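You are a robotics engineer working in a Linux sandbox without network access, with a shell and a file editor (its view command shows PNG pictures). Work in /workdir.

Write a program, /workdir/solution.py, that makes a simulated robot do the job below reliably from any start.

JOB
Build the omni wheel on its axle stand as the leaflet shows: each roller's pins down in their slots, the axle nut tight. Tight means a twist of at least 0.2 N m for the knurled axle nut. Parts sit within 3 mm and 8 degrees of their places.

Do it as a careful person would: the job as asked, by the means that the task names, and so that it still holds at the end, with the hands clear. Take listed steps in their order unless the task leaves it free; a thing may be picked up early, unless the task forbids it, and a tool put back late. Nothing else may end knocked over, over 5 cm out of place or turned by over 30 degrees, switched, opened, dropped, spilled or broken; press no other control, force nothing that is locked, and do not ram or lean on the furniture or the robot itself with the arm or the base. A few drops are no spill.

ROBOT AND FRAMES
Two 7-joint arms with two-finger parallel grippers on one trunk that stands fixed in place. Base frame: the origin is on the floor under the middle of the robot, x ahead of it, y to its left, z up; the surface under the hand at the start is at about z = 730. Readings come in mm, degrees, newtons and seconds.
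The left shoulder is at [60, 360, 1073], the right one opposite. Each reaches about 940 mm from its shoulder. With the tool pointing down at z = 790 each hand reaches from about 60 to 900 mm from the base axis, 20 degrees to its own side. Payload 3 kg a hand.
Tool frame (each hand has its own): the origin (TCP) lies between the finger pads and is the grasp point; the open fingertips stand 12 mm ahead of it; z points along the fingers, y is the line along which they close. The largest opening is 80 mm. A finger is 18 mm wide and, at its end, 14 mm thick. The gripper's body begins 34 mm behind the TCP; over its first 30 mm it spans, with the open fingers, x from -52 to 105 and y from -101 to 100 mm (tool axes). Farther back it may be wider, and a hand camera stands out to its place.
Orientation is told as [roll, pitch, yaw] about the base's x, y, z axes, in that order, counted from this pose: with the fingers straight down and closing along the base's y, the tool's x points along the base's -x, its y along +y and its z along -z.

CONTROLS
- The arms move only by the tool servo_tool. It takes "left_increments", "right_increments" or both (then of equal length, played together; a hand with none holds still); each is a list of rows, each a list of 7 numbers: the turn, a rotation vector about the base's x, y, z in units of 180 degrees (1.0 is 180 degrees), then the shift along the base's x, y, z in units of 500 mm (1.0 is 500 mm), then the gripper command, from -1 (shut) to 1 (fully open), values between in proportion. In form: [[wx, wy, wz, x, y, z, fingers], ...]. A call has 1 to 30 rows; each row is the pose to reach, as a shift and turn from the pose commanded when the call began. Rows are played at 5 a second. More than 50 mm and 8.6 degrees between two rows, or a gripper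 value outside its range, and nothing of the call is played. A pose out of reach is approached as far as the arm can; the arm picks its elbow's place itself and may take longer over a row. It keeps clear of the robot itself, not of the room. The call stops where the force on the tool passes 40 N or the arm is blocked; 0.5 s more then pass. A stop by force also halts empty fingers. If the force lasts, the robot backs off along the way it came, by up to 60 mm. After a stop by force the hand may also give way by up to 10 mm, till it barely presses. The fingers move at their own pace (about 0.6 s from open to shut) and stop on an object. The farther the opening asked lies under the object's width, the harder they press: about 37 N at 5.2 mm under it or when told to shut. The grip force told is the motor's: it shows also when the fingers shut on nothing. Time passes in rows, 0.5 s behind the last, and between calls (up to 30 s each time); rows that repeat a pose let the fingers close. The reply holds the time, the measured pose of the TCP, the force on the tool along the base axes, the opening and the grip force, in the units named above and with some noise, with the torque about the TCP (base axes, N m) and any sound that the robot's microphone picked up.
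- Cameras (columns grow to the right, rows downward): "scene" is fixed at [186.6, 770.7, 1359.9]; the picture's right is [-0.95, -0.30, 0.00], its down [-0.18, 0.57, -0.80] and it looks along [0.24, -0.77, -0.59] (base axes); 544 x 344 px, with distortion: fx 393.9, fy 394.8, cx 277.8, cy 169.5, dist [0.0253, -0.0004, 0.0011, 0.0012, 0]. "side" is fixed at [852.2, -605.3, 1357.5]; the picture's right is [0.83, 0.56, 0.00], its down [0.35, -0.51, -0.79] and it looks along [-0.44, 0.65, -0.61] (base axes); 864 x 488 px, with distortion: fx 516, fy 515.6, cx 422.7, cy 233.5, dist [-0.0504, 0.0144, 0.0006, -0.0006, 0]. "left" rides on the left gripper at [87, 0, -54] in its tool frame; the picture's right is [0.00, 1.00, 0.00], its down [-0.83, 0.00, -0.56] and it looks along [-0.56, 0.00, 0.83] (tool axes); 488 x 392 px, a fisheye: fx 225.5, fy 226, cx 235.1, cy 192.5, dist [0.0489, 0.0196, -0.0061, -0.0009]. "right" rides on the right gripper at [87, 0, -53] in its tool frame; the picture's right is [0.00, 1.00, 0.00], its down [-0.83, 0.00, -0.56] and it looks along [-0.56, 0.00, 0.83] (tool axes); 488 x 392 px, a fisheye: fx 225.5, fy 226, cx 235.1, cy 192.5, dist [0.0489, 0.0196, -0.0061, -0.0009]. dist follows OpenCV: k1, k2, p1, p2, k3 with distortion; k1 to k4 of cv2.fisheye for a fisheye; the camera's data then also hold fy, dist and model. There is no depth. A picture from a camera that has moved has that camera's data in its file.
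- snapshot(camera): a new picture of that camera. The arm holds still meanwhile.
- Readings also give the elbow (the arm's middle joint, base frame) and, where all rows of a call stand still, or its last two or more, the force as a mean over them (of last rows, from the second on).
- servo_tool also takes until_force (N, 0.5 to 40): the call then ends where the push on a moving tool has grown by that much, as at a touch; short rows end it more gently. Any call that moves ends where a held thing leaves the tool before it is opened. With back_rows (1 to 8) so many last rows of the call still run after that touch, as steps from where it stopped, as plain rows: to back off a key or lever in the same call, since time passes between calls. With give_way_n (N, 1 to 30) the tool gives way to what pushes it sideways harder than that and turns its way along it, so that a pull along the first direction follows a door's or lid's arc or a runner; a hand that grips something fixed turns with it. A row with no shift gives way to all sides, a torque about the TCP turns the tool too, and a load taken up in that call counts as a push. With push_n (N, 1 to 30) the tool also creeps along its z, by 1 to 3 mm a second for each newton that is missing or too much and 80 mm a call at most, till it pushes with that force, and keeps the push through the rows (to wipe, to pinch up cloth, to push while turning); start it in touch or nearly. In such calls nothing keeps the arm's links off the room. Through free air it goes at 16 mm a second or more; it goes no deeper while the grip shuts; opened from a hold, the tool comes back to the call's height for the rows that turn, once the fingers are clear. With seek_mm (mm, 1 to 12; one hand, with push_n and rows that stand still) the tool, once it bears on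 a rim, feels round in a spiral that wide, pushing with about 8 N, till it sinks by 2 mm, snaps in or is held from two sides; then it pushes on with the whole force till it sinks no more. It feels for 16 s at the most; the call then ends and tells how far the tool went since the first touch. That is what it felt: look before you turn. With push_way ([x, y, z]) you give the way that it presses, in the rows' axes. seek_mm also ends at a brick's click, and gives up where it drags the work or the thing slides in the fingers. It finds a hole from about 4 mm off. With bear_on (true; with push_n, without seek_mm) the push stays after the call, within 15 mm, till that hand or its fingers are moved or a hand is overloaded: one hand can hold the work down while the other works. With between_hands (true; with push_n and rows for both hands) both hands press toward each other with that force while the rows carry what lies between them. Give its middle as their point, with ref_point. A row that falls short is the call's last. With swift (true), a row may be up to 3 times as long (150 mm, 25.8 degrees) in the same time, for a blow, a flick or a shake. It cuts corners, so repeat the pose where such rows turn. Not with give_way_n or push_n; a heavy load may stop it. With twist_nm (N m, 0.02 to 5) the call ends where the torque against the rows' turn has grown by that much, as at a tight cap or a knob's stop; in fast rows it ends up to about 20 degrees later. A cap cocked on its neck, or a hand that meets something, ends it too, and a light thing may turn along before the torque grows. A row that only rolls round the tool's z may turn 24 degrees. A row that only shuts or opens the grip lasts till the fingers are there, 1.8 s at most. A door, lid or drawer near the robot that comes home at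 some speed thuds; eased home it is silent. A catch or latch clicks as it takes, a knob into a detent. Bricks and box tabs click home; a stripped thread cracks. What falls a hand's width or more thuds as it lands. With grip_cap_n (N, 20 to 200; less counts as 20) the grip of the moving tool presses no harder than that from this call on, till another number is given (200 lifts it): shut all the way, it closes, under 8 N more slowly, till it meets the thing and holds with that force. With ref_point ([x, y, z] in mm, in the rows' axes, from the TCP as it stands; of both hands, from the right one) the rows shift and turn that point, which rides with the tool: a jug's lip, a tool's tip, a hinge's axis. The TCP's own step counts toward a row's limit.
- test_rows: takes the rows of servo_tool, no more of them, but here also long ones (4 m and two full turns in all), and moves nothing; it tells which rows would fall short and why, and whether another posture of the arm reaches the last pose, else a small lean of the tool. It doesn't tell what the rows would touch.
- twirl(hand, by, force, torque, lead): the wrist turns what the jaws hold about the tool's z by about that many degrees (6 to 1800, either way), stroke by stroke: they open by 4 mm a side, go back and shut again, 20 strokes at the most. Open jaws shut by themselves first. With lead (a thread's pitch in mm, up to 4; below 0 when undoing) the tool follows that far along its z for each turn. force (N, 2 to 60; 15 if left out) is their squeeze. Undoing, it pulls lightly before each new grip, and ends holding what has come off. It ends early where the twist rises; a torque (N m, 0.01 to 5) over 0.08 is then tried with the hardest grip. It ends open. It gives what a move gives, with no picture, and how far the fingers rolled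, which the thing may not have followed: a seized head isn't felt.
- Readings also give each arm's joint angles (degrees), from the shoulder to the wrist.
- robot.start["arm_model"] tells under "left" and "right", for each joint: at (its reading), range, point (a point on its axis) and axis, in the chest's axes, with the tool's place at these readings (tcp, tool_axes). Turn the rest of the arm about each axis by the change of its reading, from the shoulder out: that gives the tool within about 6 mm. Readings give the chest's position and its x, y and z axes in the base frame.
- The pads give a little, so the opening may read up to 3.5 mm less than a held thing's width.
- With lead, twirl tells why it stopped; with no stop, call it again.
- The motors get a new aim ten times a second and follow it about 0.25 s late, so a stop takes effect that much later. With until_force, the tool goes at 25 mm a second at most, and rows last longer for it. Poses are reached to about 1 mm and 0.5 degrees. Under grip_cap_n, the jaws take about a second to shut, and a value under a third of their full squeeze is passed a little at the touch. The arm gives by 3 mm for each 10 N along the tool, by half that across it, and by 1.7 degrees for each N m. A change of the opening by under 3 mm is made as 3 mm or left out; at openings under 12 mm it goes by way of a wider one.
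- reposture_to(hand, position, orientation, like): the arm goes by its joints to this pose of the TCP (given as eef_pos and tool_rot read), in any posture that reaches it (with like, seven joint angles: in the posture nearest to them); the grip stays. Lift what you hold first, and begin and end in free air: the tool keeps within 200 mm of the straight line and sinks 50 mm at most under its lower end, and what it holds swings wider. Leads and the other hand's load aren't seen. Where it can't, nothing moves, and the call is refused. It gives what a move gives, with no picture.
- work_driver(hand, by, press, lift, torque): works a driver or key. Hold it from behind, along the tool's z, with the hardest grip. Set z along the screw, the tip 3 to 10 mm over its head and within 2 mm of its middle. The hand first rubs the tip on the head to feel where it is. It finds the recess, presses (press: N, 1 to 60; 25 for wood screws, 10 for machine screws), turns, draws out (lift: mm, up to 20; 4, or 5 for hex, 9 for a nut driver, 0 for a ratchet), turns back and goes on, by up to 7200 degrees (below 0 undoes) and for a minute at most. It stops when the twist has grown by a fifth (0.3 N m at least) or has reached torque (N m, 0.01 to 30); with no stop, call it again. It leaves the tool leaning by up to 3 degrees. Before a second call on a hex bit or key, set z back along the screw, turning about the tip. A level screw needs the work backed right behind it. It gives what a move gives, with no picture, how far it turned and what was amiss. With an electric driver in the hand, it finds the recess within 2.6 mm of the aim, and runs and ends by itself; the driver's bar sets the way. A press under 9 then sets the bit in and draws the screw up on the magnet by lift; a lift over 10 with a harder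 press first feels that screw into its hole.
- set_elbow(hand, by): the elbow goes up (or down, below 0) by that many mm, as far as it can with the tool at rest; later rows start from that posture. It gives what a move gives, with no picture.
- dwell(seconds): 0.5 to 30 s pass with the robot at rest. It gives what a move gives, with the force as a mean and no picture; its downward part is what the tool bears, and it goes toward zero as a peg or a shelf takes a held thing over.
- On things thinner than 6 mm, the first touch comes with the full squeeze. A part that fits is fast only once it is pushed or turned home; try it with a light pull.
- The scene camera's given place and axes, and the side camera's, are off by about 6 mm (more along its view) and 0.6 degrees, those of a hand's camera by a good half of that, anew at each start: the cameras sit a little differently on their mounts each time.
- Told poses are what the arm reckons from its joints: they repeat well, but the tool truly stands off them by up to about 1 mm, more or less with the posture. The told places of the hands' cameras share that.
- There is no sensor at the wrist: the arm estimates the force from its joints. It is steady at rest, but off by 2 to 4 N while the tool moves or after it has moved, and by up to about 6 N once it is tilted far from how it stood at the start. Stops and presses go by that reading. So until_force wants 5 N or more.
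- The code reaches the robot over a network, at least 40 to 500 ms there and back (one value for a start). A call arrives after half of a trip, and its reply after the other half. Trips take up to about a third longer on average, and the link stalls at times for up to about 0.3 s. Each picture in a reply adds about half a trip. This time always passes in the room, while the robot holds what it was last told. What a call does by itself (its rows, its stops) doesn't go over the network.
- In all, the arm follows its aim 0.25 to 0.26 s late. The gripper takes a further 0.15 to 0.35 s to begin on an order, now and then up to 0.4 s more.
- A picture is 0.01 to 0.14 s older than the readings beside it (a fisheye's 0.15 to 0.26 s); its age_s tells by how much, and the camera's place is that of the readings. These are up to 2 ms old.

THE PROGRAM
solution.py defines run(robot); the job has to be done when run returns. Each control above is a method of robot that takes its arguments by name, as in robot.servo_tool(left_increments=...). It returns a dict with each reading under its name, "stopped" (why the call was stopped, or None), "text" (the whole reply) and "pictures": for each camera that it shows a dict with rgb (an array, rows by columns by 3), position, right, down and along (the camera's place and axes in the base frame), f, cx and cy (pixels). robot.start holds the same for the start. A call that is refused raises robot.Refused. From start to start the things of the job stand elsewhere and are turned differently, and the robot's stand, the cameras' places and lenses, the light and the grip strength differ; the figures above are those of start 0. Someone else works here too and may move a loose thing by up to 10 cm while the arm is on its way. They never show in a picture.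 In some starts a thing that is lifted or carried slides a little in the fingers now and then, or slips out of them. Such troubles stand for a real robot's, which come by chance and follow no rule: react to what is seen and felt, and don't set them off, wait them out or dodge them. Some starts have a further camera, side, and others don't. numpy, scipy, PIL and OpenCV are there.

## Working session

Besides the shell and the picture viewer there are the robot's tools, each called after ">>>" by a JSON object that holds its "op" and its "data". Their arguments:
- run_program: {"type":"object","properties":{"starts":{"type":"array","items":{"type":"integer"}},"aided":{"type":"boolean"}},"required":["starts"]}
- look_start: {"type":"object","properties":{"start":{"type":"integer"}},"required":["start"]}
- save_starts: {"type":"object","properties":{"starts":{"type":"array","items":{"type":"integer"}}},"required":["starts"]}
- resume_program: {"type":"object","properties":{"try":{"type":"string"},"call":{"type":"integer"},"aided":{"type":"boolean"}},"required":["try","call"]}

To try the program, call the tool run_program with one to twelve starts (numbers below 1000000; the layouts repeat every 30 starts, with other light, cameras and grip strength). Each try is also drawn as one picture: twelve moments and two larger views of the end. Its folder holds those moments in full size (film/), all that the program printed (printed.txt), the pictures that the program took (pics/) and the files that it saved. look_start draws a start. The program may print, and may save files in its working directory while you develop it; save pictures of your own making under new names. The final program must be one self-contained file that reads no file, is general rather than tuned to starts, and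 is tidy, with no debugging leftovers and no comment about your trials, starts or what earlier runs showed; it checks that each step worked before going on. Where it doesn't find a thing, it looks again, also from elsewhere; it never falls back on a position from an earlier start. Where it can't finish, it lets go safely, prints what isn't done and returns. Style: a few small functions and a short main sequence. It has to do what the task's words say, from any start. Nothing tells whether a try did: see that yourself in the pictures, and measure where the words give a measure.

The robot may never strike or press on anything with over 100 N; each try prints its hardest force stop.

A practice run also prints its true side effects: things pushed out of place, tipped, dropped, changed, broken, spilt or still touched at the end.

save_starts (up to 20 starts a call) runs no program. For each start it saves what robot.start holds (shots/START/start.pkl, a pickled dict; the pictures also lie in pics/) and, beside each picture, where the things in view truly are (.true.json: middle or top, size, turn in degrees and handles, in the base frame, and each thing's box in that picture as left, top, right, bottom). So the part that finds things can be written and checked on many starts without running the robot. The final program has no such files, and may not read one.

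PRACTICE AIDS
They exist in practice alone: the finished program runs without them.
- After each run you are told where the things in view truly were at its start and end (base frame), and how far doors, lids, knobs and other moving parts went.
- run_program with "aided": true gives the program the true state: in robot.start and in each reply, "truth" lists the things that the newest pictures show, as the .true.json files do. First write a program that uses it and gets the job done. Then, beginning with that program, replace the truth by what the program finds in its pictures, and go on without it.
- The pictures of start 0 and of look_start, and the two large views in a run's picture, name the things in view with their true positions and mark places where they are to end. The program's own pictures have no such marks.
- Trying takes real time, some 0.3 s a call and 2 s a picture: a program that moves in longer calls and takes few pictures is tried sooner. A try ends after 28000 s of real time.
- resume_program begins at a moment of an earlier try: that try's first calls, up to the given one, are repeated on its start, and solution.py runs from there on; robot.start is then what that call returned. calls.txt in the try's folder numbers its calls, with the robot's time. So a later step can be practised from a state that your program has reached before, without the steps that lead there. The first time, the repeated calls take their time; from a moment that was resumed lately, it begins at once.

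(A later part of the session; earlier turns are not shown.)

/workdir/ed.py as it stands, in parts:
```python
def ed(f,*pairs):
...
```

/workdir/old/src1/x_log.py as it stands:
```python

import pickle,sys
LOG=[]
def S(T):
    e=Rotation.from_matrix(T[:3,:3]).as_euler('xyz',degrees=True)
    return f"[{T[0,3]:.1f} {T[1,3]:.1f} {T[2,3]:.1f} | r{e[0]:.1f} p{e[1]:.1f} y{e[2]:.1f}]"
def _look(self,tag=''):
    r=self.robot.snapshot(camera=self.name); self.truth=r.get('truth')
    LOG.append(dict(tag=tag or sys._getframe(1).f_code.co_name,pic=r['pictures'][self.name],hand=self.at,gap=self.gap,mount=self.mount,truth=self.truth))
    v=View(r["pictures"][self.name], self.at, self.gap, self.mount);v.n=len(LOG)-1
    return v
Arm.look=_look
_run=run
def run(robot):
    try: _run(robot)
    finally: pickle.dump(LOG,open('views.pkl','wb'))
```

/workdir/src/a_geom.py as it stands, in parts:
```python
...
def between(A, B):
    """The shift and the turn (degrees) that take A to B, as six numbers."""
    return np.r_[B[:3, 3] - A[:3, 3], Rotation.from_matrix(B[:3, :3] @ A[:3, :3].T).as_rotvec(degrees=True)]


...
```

```bash
cd /workdir; cat src/g_work.py src/x_log.py; cat mk.sh sm.sh ed.py rs.py nut.py
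```

```text
# ---------------------------------------------------------------- handling

DETOUR = 50     # the trouble of setting a thing down on the way to its seat
SIDESTEPS = [(0, 0, 0), (1, 0, 4), (-1, 0, -4), (0, 0.8, 8), (0, -0.8, -8), (2, 0, 0), (-2, 0, 0)]     # x, y, yaw


def lean(grip):
    """The hand's pitch that sets a part upright, as far as the table lets it, and what is then missing."""
    needed = -heading(grip[2::-2, 2])
    return np.clip(needed, *LEANS), abs(needed - np.clip(needed, *LEANS))


def nut_grips(T):
    """Hand poses, leaning every way, that take a nut across its rim however it lies."""
    rim = pose(backed(T, 2.5)[:3, 3], heading(T[:, 2]), tilt(T))
    for turn, pitch in product(NUT.turns, (LEANS[0], -12, 0, 25, LEANS[1])):
        H = uppermost(rim @ turn)
        if tilt(H) < 20:
            yield H @ pose(pitch=pitch) @ pose((-5 * np.sign(pitch) * (tilt(T) > 135), 0, 8))


def grips(thing):
    """Hand poses and openings for taking a thing, each with its trouble."""
    part, T = thing.part, thing.T
    options = [(T @ turn @ backed(part.grip, shy), OPEN, 20 * shy) for turn in part.turns for shy in (0, 1.5)
               if tilt(T) < (15 if part is NUT else 45)]
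    if part is ROLLER:
        options += [(T @ turn @ pose((0, 0, 6), 90), 28, 2 * DETOUR) for turn in part.turns]
    if part is NUT:
        options += [(raised(H, shy), OPEN, 2 * DETOUR + lean(inv(H) @ T)[1] + shy ** 2)
                    for H in nut_grips(T) for shy in (0, 2, 4)]
    return options


def plan_pick(bench, thing, seat):
    """Chooses the arm and opening; gives the hand's pose, and whether the thing can go straight to its seat."""
    def cost(option):
        arm, H, opening, trouble = option
        failures = sum(other is arm and norm(between(before, H)) < 20 for other, before in thing.tried)
        return bench.cost(arm, H, thing, opening) + trouble + 5 * (arm is not bench.arm) + 15 * failures ** 2

    goal = pose((bench.stand.T @ seat)[:3, 3] + (0, 0, 50))
    best = min(((arm, H, opening, trouble + DETOUR * (arm.ease(goal) < 3))
                for H, opening, trouble in grips(thing) for arm in bench.arms), key=cost, default=None)
    if not best or np.isinf(cost(best)):
        raise Mishap("there is no room to take it")
    arm, H, opening, trouble = best
    dbg('plan', thing.part.name, arm.name, S(H), trouble, round(bench.room(hand_points(H, opening), thing), 1))
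    thing.tried.append((arm, H))
    bench.use(arm).opening = opening
    return H, trouble < DETOUR


def pick(bench, thing, seat):
    """Takes a thing up; tells whether it can be mounted from this grip."""
    H, direct = plan_pick(bench, thing, seat)
    arm, grip = bench.arm, inv(H) @ thing.T
    arm.travel(backed(H, 18))
    view = arm.look()
    seen, score = refit(view, thing.part, thing.T, SLIDING if thing.part.rolls else NEARBY, bench.screens(thing, thing.T))
    dbg(' pre', view.n, between(thing.T, seen).round(1), round(score, 2))
    if score < 0.3:
        raise Mishap("it isn't where it was")
    thing.T = seen
    if not any(arm.reaches(seen @ inv(grip) @ pose((x, 0, 0)), 14) for x in (0, 1.2, -1.2)):
        raise Mishap("the fingers don't go down round it")
    arm.fingers(0)
    dbg(' gap', arm.gap, between(arm.aim, arm.at).round(1))
    arm.load, arm.grip = thing, grip
    arm.move(raised(arm.aim, 12), speed=30)
    return direct


def check_load(bench):
    """Measures how the load lies in the fingers; gives the picture."""
    arm = bench.arm
    view, part = arm.look(), arm.load.part
    T, score = refit(view, part, arm.load.T, NEARBY, bench.wheel())
    dbg(' held', view.n, between(arm.grip, inv(arm.at) @ T).round(1), round(score, 2), arm.gap)
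    if score < 0.35:
        raise Mishap("it has shifted in the fingers")
    arm.grip, view.load = inv(arm.at) @ T, [(part, T)]
    return view


def free_spot(bench, seat):
    """A place for the load, clear of everything, in reach also of the arm that is to mount it."""
    def merit(T):
        free = bench.room(raised(T, 0.5)[None, :3, 3], arm.load, board=False) - arm.load.part.bulk[2]
        away = min(apart(T, bench.stand.T), 240)
        return min(free, 50, arm.ease(T), builder.ease(T), away - 90) + away / 10 - apart(T, arm.at) / 100

    arm, builder = bench.arm, max(bench.arms, key=lambda other: other.ease(bench.stand.T @ seat))
    return max((bench.board @ pose((x, y, 0)) for x in range(-100, 101, 20) for y in range(-260, 261, 20)), key=merit)


def set_aside(bench, seat):
    """Puts the load down on the board, as upright as can be."""
    arm, thing, spot = bench.arm, bench.arm.load, free_spot(bench, seat)
    H = pose(spot[:3, 3], 0, lean(arm.grip)[0])
    H = raised(H, BOARD + 1 - min(thing.part.lowest(H @ arm.grip), hand_points(H)[:, 2].min()))
    H = min((nudged(H, turn=(0, 0, yaw)) for yaw in range(0, 360, 15)), key=lambda H: bench.cost(arm, raised(H, 2), thing))
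    dbg('aside', S(H), round(bench.cost(arm, raised(H, 2), thing), 1))
    arm.travel(raised(H, 14))
    arm.lower(H)
    arm.fingers(OPEN)
    arm.move(backed(arm.aim, 25), speed=50)


def track_wheel(bench, view, yaws=(0,)):
    """Corrects the stand's place by the uppermost plate on it; it may have turned by about one of yaws."""
    stand, (top, level) = bench.stand, bench.top()
    spread = (*FLAT[:5], 0.1) if top is STAND else FLAT
    starts = [stand.T @ pose(yaw=yaw) for yaw in yaws]
    T, score = max((refit(view, top, P @ level, spread, bench.screens(stand, P)) for P in starts), key=lambda pair: pair[1])
    dbg(' wheel', (between(inv(view.hand) @ stand.T @ level, inv(view.hand) @ T)).round(1), round(score, 2))
    if score < 0.4:
        raise Mishap("the stand isn't where it was")
    stand.T = slid(stand.T, T @ inv(level))


def line_up(bench, seat):
    """Measures the load and the wheel in one picture; gives the hand's pose that seats the load."""
    track_wheel(bench, check_load(bench))
    return bench.stand.T @ seat @ inv(bench.arm.grip)


def insert(bench, seat):
    """Lowers the load into its seat; where it is held up, tries again a little to the side."""
    arm, thing = bench.arm, bench.arm.load
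    part = thing.part
    height = 14 if part is ROLLER else 90 - part.lowest(seat)
    hands = [bench.stand.T @ seat @ turn @ inv(arm.grip) for turn in part.turns]
    best = np.argmin([bench.cost(arm, raised(H, 30), thing) - apart(H @ pose((-87, 0, 0)), bench.stand.T) / 10 for H in hands])
    H, seat = hands[best], seat @ part.turns[best]
    arm.travel(backed(H, CLEAR - H[2, 3]))
    H = line_up(bench, seat)
    for x, y, yaw in SIDESTEPS:
        arm.move(backed(H, height), speed=60)
        H = line_up(bench, seat @ pose(yaw=yaw if part is CARRIER else yaw / 5)) @ pose((x, y, 0))
        short = 0 if part.rolls else max(0, 54 - (inv(bench.stand.T) @ H)[2, 3])    # the palm stays over the axle
        if arm.reaches(backed(H, short - 0.5), height - short):
            return
    raise Mishap("it doesn't go into its seat")


def is_seated(bench, thing, seat):
    x, y, z = (inv(bench.stand.T @ seat) @ thing.T)[:3, 3]
    play, depth, slant = {ROLLER: (1.7, 2, 10), NUT: (2.5, THREAD + 3, 10)}.get(thing.part, (4, 2, 2))
    return np.hypot(x, y) < play and -depth < z < 2 and tilt(thing.T) < slant


def release(bench, seat):
    """Lets go, and checks that the part stays in its seat."""
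    arm, thing = bench.arm, bench.arm.load
    arm.fingers(OPEN - 1)
    arm.move(backed(arm.aim, 22), arm.aim @ pose((0, 0, 25), -np.copysign(30, arm.wound(arm.aim))), speed=60)
    view = arm.look()
    if thing.part.rolls:
        track_wheel(bench, view)
        thing.T = fit([view], thing.part, bench.stand.T @ seat, SNUG, (2, 2), bench.wheel())
    else:
        thing.T, _ = refit(view, thing.part, bench.stand.T @ seat, NEARBY, bench.wheel())
    score = agreement([view], thing.part, thing.T, bench.wheel())
    dbg(' seated', view.n, between(bench.stand.T @ seat, thing.T).round(1), round(score, 2), TR(thing.part, thing.T), np.round(arm.joints).astype(int))
    if score < 0.45 or not is_seated(bench, thing, seat):
        raise Mishap("it doesn't sit in its seat")


def over_nut(arm, nut, height=0.0):
    """The hand's pose at the nut, with the wrist wound back for a stroke."""
    H = nut.T @ NUT.grip
    return H @ pose((0, 0, height), 135 - arm.wound(H))


def regrip_nut(bench, nut):
    """Lets go, winds the wrist back and takes the nut anew; tells how high over the cover it stands."""
    arm = bench.arm
    arm.fingers(OPEN)
    arm.move(over_nut(arm, nut, 4))
    view = arm.look()
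    track_wheel(bench, view, (0, -15, -30, -45))
    home, heights = bench.stand.T @ NUT_HOME, np.arange(-2, 14, 0.25)
    scores = ndimage.uniform_filter([agreement([view], NUT, backed(home, h), bench.wheel()) for h in heights], 5)
    dbg(' nut', view.n, heights[scores.argmax()], round(scores.max(), 2), TR(NUT, home), TR(STAND, home))
    if scores.max() < 0.45:
        raise Mishap("it isn't on the thread")
    nut.T = backed(home, heights[scores.argmax()])
    arm.settle(over_nut(arm, nut))
    arm.fingers(0)
    return heights[scores.argmax()]


def run_down(bench, nut):
    """Turns the nut in long strokes till it is just over the cover; tells how far over."""
    bench.arm.travel(over_nut(bench.arm, nut, 4))
    for _ in range(14):
        height = regrip_nut(bench, nut)
        if height < 1.3:
            return height
        stopped = bench.arm.screw(min(270, (height - 0.9) * 360 / LEAD), 0.4)
        dbg(' stroke', stopped, round(135 - bench.arm.wound(bench.arm.at)), bench.arm.gap, F())
    raise Mishap("it doesn't run down")


def tighten(bench, nut):
    """Turns the nut home, pressing so that the stand keeps its place.

    It is tight when it has twice stopped the hand or taken the stand along, or when the fingers
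    have turned on well past the end of the thread.
    """
    arm, firm = bench.arm, 0
    height = run_down(bench, nut)
    for _ in range(int((height + 0.7) * 6 / LEAD) + 3):
        before = bench.stand.T
        arm.move(backed(arm.aim, -1.5))
        stopped = arm.screw(60, TWIST, press=2.5)
        dbg(' final', stopped, round(135 - arm.wound(arm.at)), arm.gap, F())
        height = regrip_nut(bench, nut)
        firm = firm + 1 if stopped or between(bench.stand.T, before)[5] > 8 else 0
        if firm == 2:
            break
    if height > 1.1:
        raise Mishap("it isn't down on the cover")


# ---------------------------------------------------------------- the job

def mount(bench, thing, seat):
    """One go at a step of the leaflet; tells whether the step is now done."""
    if bench.arm.load:
        set_aside(bench, seat)
    for each in (bench.stand, thing):
        if not each.sure:
            locate(bench, each)
    thing.sure = False
    if not is_seated(bench, thing, seat):
        if not pick(bench, thing, seat):
            return False
        insert(bench, seat)
        release(bench, seat)
    if thing.part is NUT:
        tighten(bench, thing)
    bench.things.remove(thing)
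    bench.built.append((thing.part, seat))
    return True


def clear_hands(bench):
    if bench.arm.load:
        set_aside(bench, pose())
    bench.arm.park()


def persist(name, action, bench, *arguments):
    """Repeats an action till it has worked."""
    for _ in range(10):
        try:
            if bench.arm.tangled():
                bench.arm.park()
            if action(bench, *arguments) is not False:
                return
        except Mishap as why:
            print(f"{name}: {why}")
            if bench.stand:
                bench.stand.sure = False
    raise Failed(f"{name} keeps failing")


def build(bench):
    persist("looking round", take_stock, bench)
    for part, seat in STEPS:
        pieces = [thing for thing in bench.things if thing.part is part]
        thing = min(pieces, key=lambda piece: apart(piece.T, bench.stand.T))
        persist(f"mounting the {part.name}", mount, bench, thing, seat)
    print("The wheel is built and its nut is tight.")


def run(robot):
    bench = Bench(robot)
    try:
        try:
            build(bench)
        finally:
            persist("clearing the hands", clear_hands, bench)
    except Failed as why:
        left = [part.name for part, _ in STEPS[len(bench.built) - 1:]]
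        print(f"Stopped: {why}. Not mounted: {', '.join(left) or 'nothing'}.")



import pickle,sys,traceback
LOG=[];LAST={}
def S(T):
    e=Rotation.from_matrix(T[:3,:3]).as_euler('xyz',degrees=True)
    return f"[{T[0,3]:.1f} {T[1,3]:.1f} {T[2,3]:.1f} | r{e[0]:.1f} p{e[1]:.1f} y{e[2]:.1f}]"
def dbg(*a):
    LAST.setdefault('log',[]).append(f"{LAST.get('n',0)} "+' '.join(str(x) for x in a))
_print=print
def print(*a): dbg('!!',*a);_print(*a)
def F():
    r,n=LAST['reply'],LAST['name'];return f"F{r[n+'_ft_force']} Tz {r[n+'_torque'][2]} gf {r[n+'_grasp_force']} t {r['time_s']}"
def TR(part,T):
    c=[t for t in LAST.get('truth') or [] if t['name'].endswith(part.name) and 'centre' in t]
    if not c: return ''
    t=min(c,key=lambda t:norm(np.array(t['centre'])-T[:3,3]));return f"true {t['centre']} y{t['yaw']} t{t['tilt']}"
_read=Arm.read
def _r(self,reply):
    LAST.update(reply=reply,name=self.name,n=LAST.get('n',-2)+1);_read(self,reply)
    x=' '.join(l for l in reply['text'].split('\n') if not l.startswith(('left_','right_','time_s','chest')) and 'joints allow' not in l and 'stops so far' not in l).strip()
    if x and not x.endswith('can: row 1'): dbg('  TEXT',x[:200],S(self.at),self.gap)
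    if abs(self.joints[2])>55 and not getattr(self,'warned',0): dbg('  JOINTS',self.name,S(self.at),np.round(self.joints).astype(int))
    self.warned=abs(self.joints[2])>55
Arm.read=_r
def _look(self):
    r=self.robot.snapshot(camera=self.name); LAST.update(truth=r.get('truth'),n=LAST['n']+1)
    load=[(self.load.part,self.load.T)] if self.load else []
    LOG.append(dict(tag=sys._getframe(1).f_code.co_name,pic=r['pictures'][self.name],hand=self.at,gap=self.gap,mount=self.mount,truth=LAST['truth'],load=[(p.name,T) for p,T in load],
        wheel=[(p.name,T) for p,T in LAST['bench'].wheel()] if LAST['bench'].stand else [],things=[(t.part.name,t.T) for t in LAST['bench'].things],call=LAST['n']))
    v=View(r["pictures"][self.name], self.at, self.gap, self.mount,load);v.n=len(LOG)-1
    return v
Arm.look=_look
_init=Bench.__init__
def _i(self,robot): _init(self,robot);LAST['bench']=self
Bench.__init__=_i
_run=run
def run(robot):
    try: _run(robot)
    except Exception: print(traceback.format_exc()[-700:])
    finally:
        pickle.dump(LOG,open('views.pkl','wb'));open('log.txt','w').write('\n'.join(LAST.get('log',[]))+'\n')
cat src/[a-w]_*.py src/x_log.py $1 > solution.py
# summary of a batch: sh sm.sh 022
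for d in runs/$1_*; do echo "== $d: $(grep -c ' seated' $d/log.txt) seated"; grep -E "${2:-!!|TEXT|untangle|aside}" $d/log.txt | sed 's/approached as far as the arm can//' | cut -c1-${4:-170} | head -${3:-8}; done
def ed(f,*pairs):
    import glob
    p=glob.glob(f'/workdir/src/{f}_*.py')[0];s=open(p).read()
    for a,b in zip(pairs[::2],pairs[1::2]):
        if isinstance(a,tuple):
            i=s.index(a[0]);j=s.index(a[1],i) if a[1] else len(s);s=s[:i]+b+s[j:]
        else:
            assert s.count(a)==1,(s.count(a),a);s=s.replace(a,b)
    open(p,'w').write(s)
# python3 rs.py RUN CALL [exp.py]: builds a solution.py that goes on from that call of that run
import sys,pickle,os,numpy as np
run,call=sys.argv[1],int(sys.argv[2])
D=pickle.load(open(f'runs/{run}/views.pkl','rb'))
d=([x for x in D if x['call']>call]+D[-1:])[0]
ml=D[0]['mount'];mr=[x['mount'] for x in D if x['mount'] is not ml][0]
L=lambda ps:[(n,T.round(5).tolist()) for n,T in ps]
st=dict(m=[ml.tolist(),mr.tolist()],arm=int(d['mount'] is not ml),things=L(d['things']),wheel=L(d['wheel']))
os.system('sh mk.sh')
open('solution.py','a').write(f'''
ST={st!r}
def restore(b):
    P={{p.name:p for p in (STAND,CARRIER,DOUBLE,COVER,NUT,ROLLER,RACK)}}
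    for a,m in zip(b.arms,ST['m']): a.mount[:]=m
    b.arm=min(b.arms,key=lambda a:abs(a.at[1,3]))
    b.things=[Thing(P[n],np.array(T),n in('roller','axle stand')) for n,T in ST['things']]
    b.stand=[t for t in b.things if t.part is STAND][0]
    n=len(ST['wheel'])-1;b.built+=STEPS[:n];del STEPS[:n]
    r=[t.T for t in b.things if t.part is RACK];b.board=pose((r[0][:3,3]+r[1][:3,3])/2,wrap(heading(r[0][:,0]),180))@pose((24,203,0))
take_stock=restore
''' + (open(sys.argv[3]).read() if len(sys.argv)>3 else ''))
import sys,glob,re
for f in sorted(glob.glob(f'runs/{sys.argv[1]}*/log.txt')):
    o=[];last=''
    for l in open(f):
        w=l.split()
        if len(w)>3 and w[1] in('stroke','final'): last=f"{w[1][0]}{'!' if w[2]=='True' else ''}{w[3]}"+(f"/F{w[7][:-1]}/T{w[9]}" if w[1]=='final' else '');gf=w[11]
        if len(w)>3 and w[1]=='nut':
            y=[float(x) for x in re.findall(r' y(\S+)',l)];p=re.findall(r'true \[(\S+), (\S+),',l)
            o.append(f"{last} h{w[3]}"+(f" rel{(y[0]-y[1])%360:.0f} st{y[1]:.0f}" if len(y)==2 else ''))
    if o: print(f.split('/')[1],'gf',gf,' | '.join(o[int(sys.argv[2]) if len(sys.argv)>2 else 0:]))
```

```bash
cd /workdir; python3 nut.py 025 7; cat exp.py; ls runs/025_start6; cat runs/025_start6/printed.txt
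```

```text
025_start0 gf 37.0 s270 h1.25 rel191 st3 | f60/F11.2/T0.05 h1.25 rel131 st3 | f59/F11.6/T0.03 h1.0 rel71 st3 | f60/F7.5/T-0.03 h0.75 rel11 st3 | f60/F9.2/T0.01 h0.25 rel311 st3 | f60/F13.8/T0.12 h0.25 rel252 st2 | f!21/F2.3/T-0.08 h0.25 rel245 st-12 | f!26/F-1.1/T-0.02 h0.5 rel245 st-22
025_start11 gf 24.2 s270 h1.5 rel225 st-96 | s173 h1.0 rel52 st-96 | f60/F8.3/T0.05 h0.75 rel351 st-96 | f59/F9.6/T0.13 h0.75 rel292 st-97 | f!39/F0.0/T-0.14 h0.5 rel286 st-102 | f!8/F0.3/T0.11 h0.75 rel284 st-102
025_start15 gf 35.3 s245 h1.0 rel280 st66 | f60/F9.4/T0.02 h1.0 rel223 st66 | f60/F9.1/T-0.13 h0.5 rel163 st67 | f60/F9.2/T0.09 h0.5 rel103 st67 | f60/F9.9/T0.11 h0.25 rel44 st67 | f60/F8.0/T0.12 h0.0 rel344 st67 | f!53/F1.8/T-0.06 h-0.25 rel294 st66 | f60/F8.0/T0.39 h-0.5 rel288 st37
025_start6 gf 22.0 s270 h1.25 rel67 st115 | f60/F8.0/T-0.24 h1.0 rel7 st115 | f60/F7.2/T0.03 h1.0 rel307 st115 | f60/F7.1/T-0.13 h0.75 rel247 st115 | f60/F8.9/T-0.28 h0.5 rel188 st114 | f60/F3.3/T0.0 h0.25 rel134 st114 | f59/F4.6/T0.06 h0.25 rel131 st113 | f60/F4.1/T0.09 h0.25 rel130 st113 | f!33/F-4.4/T-0.01 h0.5 rel130 st112 | f60/F3.9/T0.01 h0.25 rel130 st111 | f60/F2.8/T-0.09 h0.5 rel129 st111 | f60/F4.6/T-0.13 h0.25 rel129 st111 | f60/F5.5/T-0.25 h0.25 rel129 st110


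def _run(robot):
    b=Bench(robot);restore(b);A=b.arm;nut=[t for t in b.things if t.part is NUT][0]
    def T():
        A.look();return TR(NUT,A.at)+' '+TR(STAND,A.at)
    A.fingers(39);regrip_nut(b,nut)
    # axial slip force
    for rep in range(2):
        A.fingers(39);A.move(over_nut(A,nut,5));dbg('zero',F());A.fingers(0);o=[]
        for k in range(7):
            A.move(backed(A.aim,-2));o.append((round(A.at[2,3]-nut.T[2,3]-10,1),A.push))
            if A.at[2,3]-nut.T[2,3]-10<-2.5: break
        dbg('axial',np.array(o).tolist());A.move(A.at);A.fingers(39);A.move(over_nut(A,nut,4))
    regrip_nut(b,nut)
    # fast strokes
    for k in range(2):
        A.move(backed(A.aim,-1.5));A.play([A.aim@pose(yaw=-a) for a in (23,46)]);dbg('fast',F());regrip_nut(b,nut)
    # pressing on top
    for force in (15,24,30,30):
        A.fingers(39);H=over_nut(A,nut,12);A.move(H);A.fingers(14);A.move(backed(H,-2.5));f0=A.push
        for k in range(12):
            if A.push-f0>force-1.5: break
            A.move(backed(A.aim,-min(3,(force-A.push+f0)/2.7)))
        dbg('top',force,S(A.at),F())
        for k in range(3):
            A.play([A.aim@pose(yaw=-a) for a in (8,16)]);dbg('  turn',S(A.at),F())
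        A.move(backed(A.at,3));regrip_nut(b,nut)
    A.fingers(39);A.park()
calls.txt
film
film.png
log.txt
pics
printed.txt
solution.py
views.pkl
mounting the axle nut: it isn't where it was
The wheel is built and its nut is tight.
```

```bash
cd /workdir; python3 - <<'E'
from ed import ed
ed('g','''        firm = firm + 1 if stopped or between(bench.stand.T, before)[5] > 8 else 0
        if firm == 2:
''','''        dragged = between(bench.stand.T, before)[5] > 8
        firm = firm + 1 + dragged if stopped or dragged else 0
        if firm >= 3:
''','''    It is tight when it has twice stopped the hand or taken the stand along, or when the fingers
    have turned on well past the end of the thread.
''','''    It is tight when, stroke after stroke, it stops the hand or takes the stand along, or when the
    fingers have turned on well past the end of the thread.
''')
E
sh mk.sh; python3 -c "import solution"
```

```text
(no output)
```

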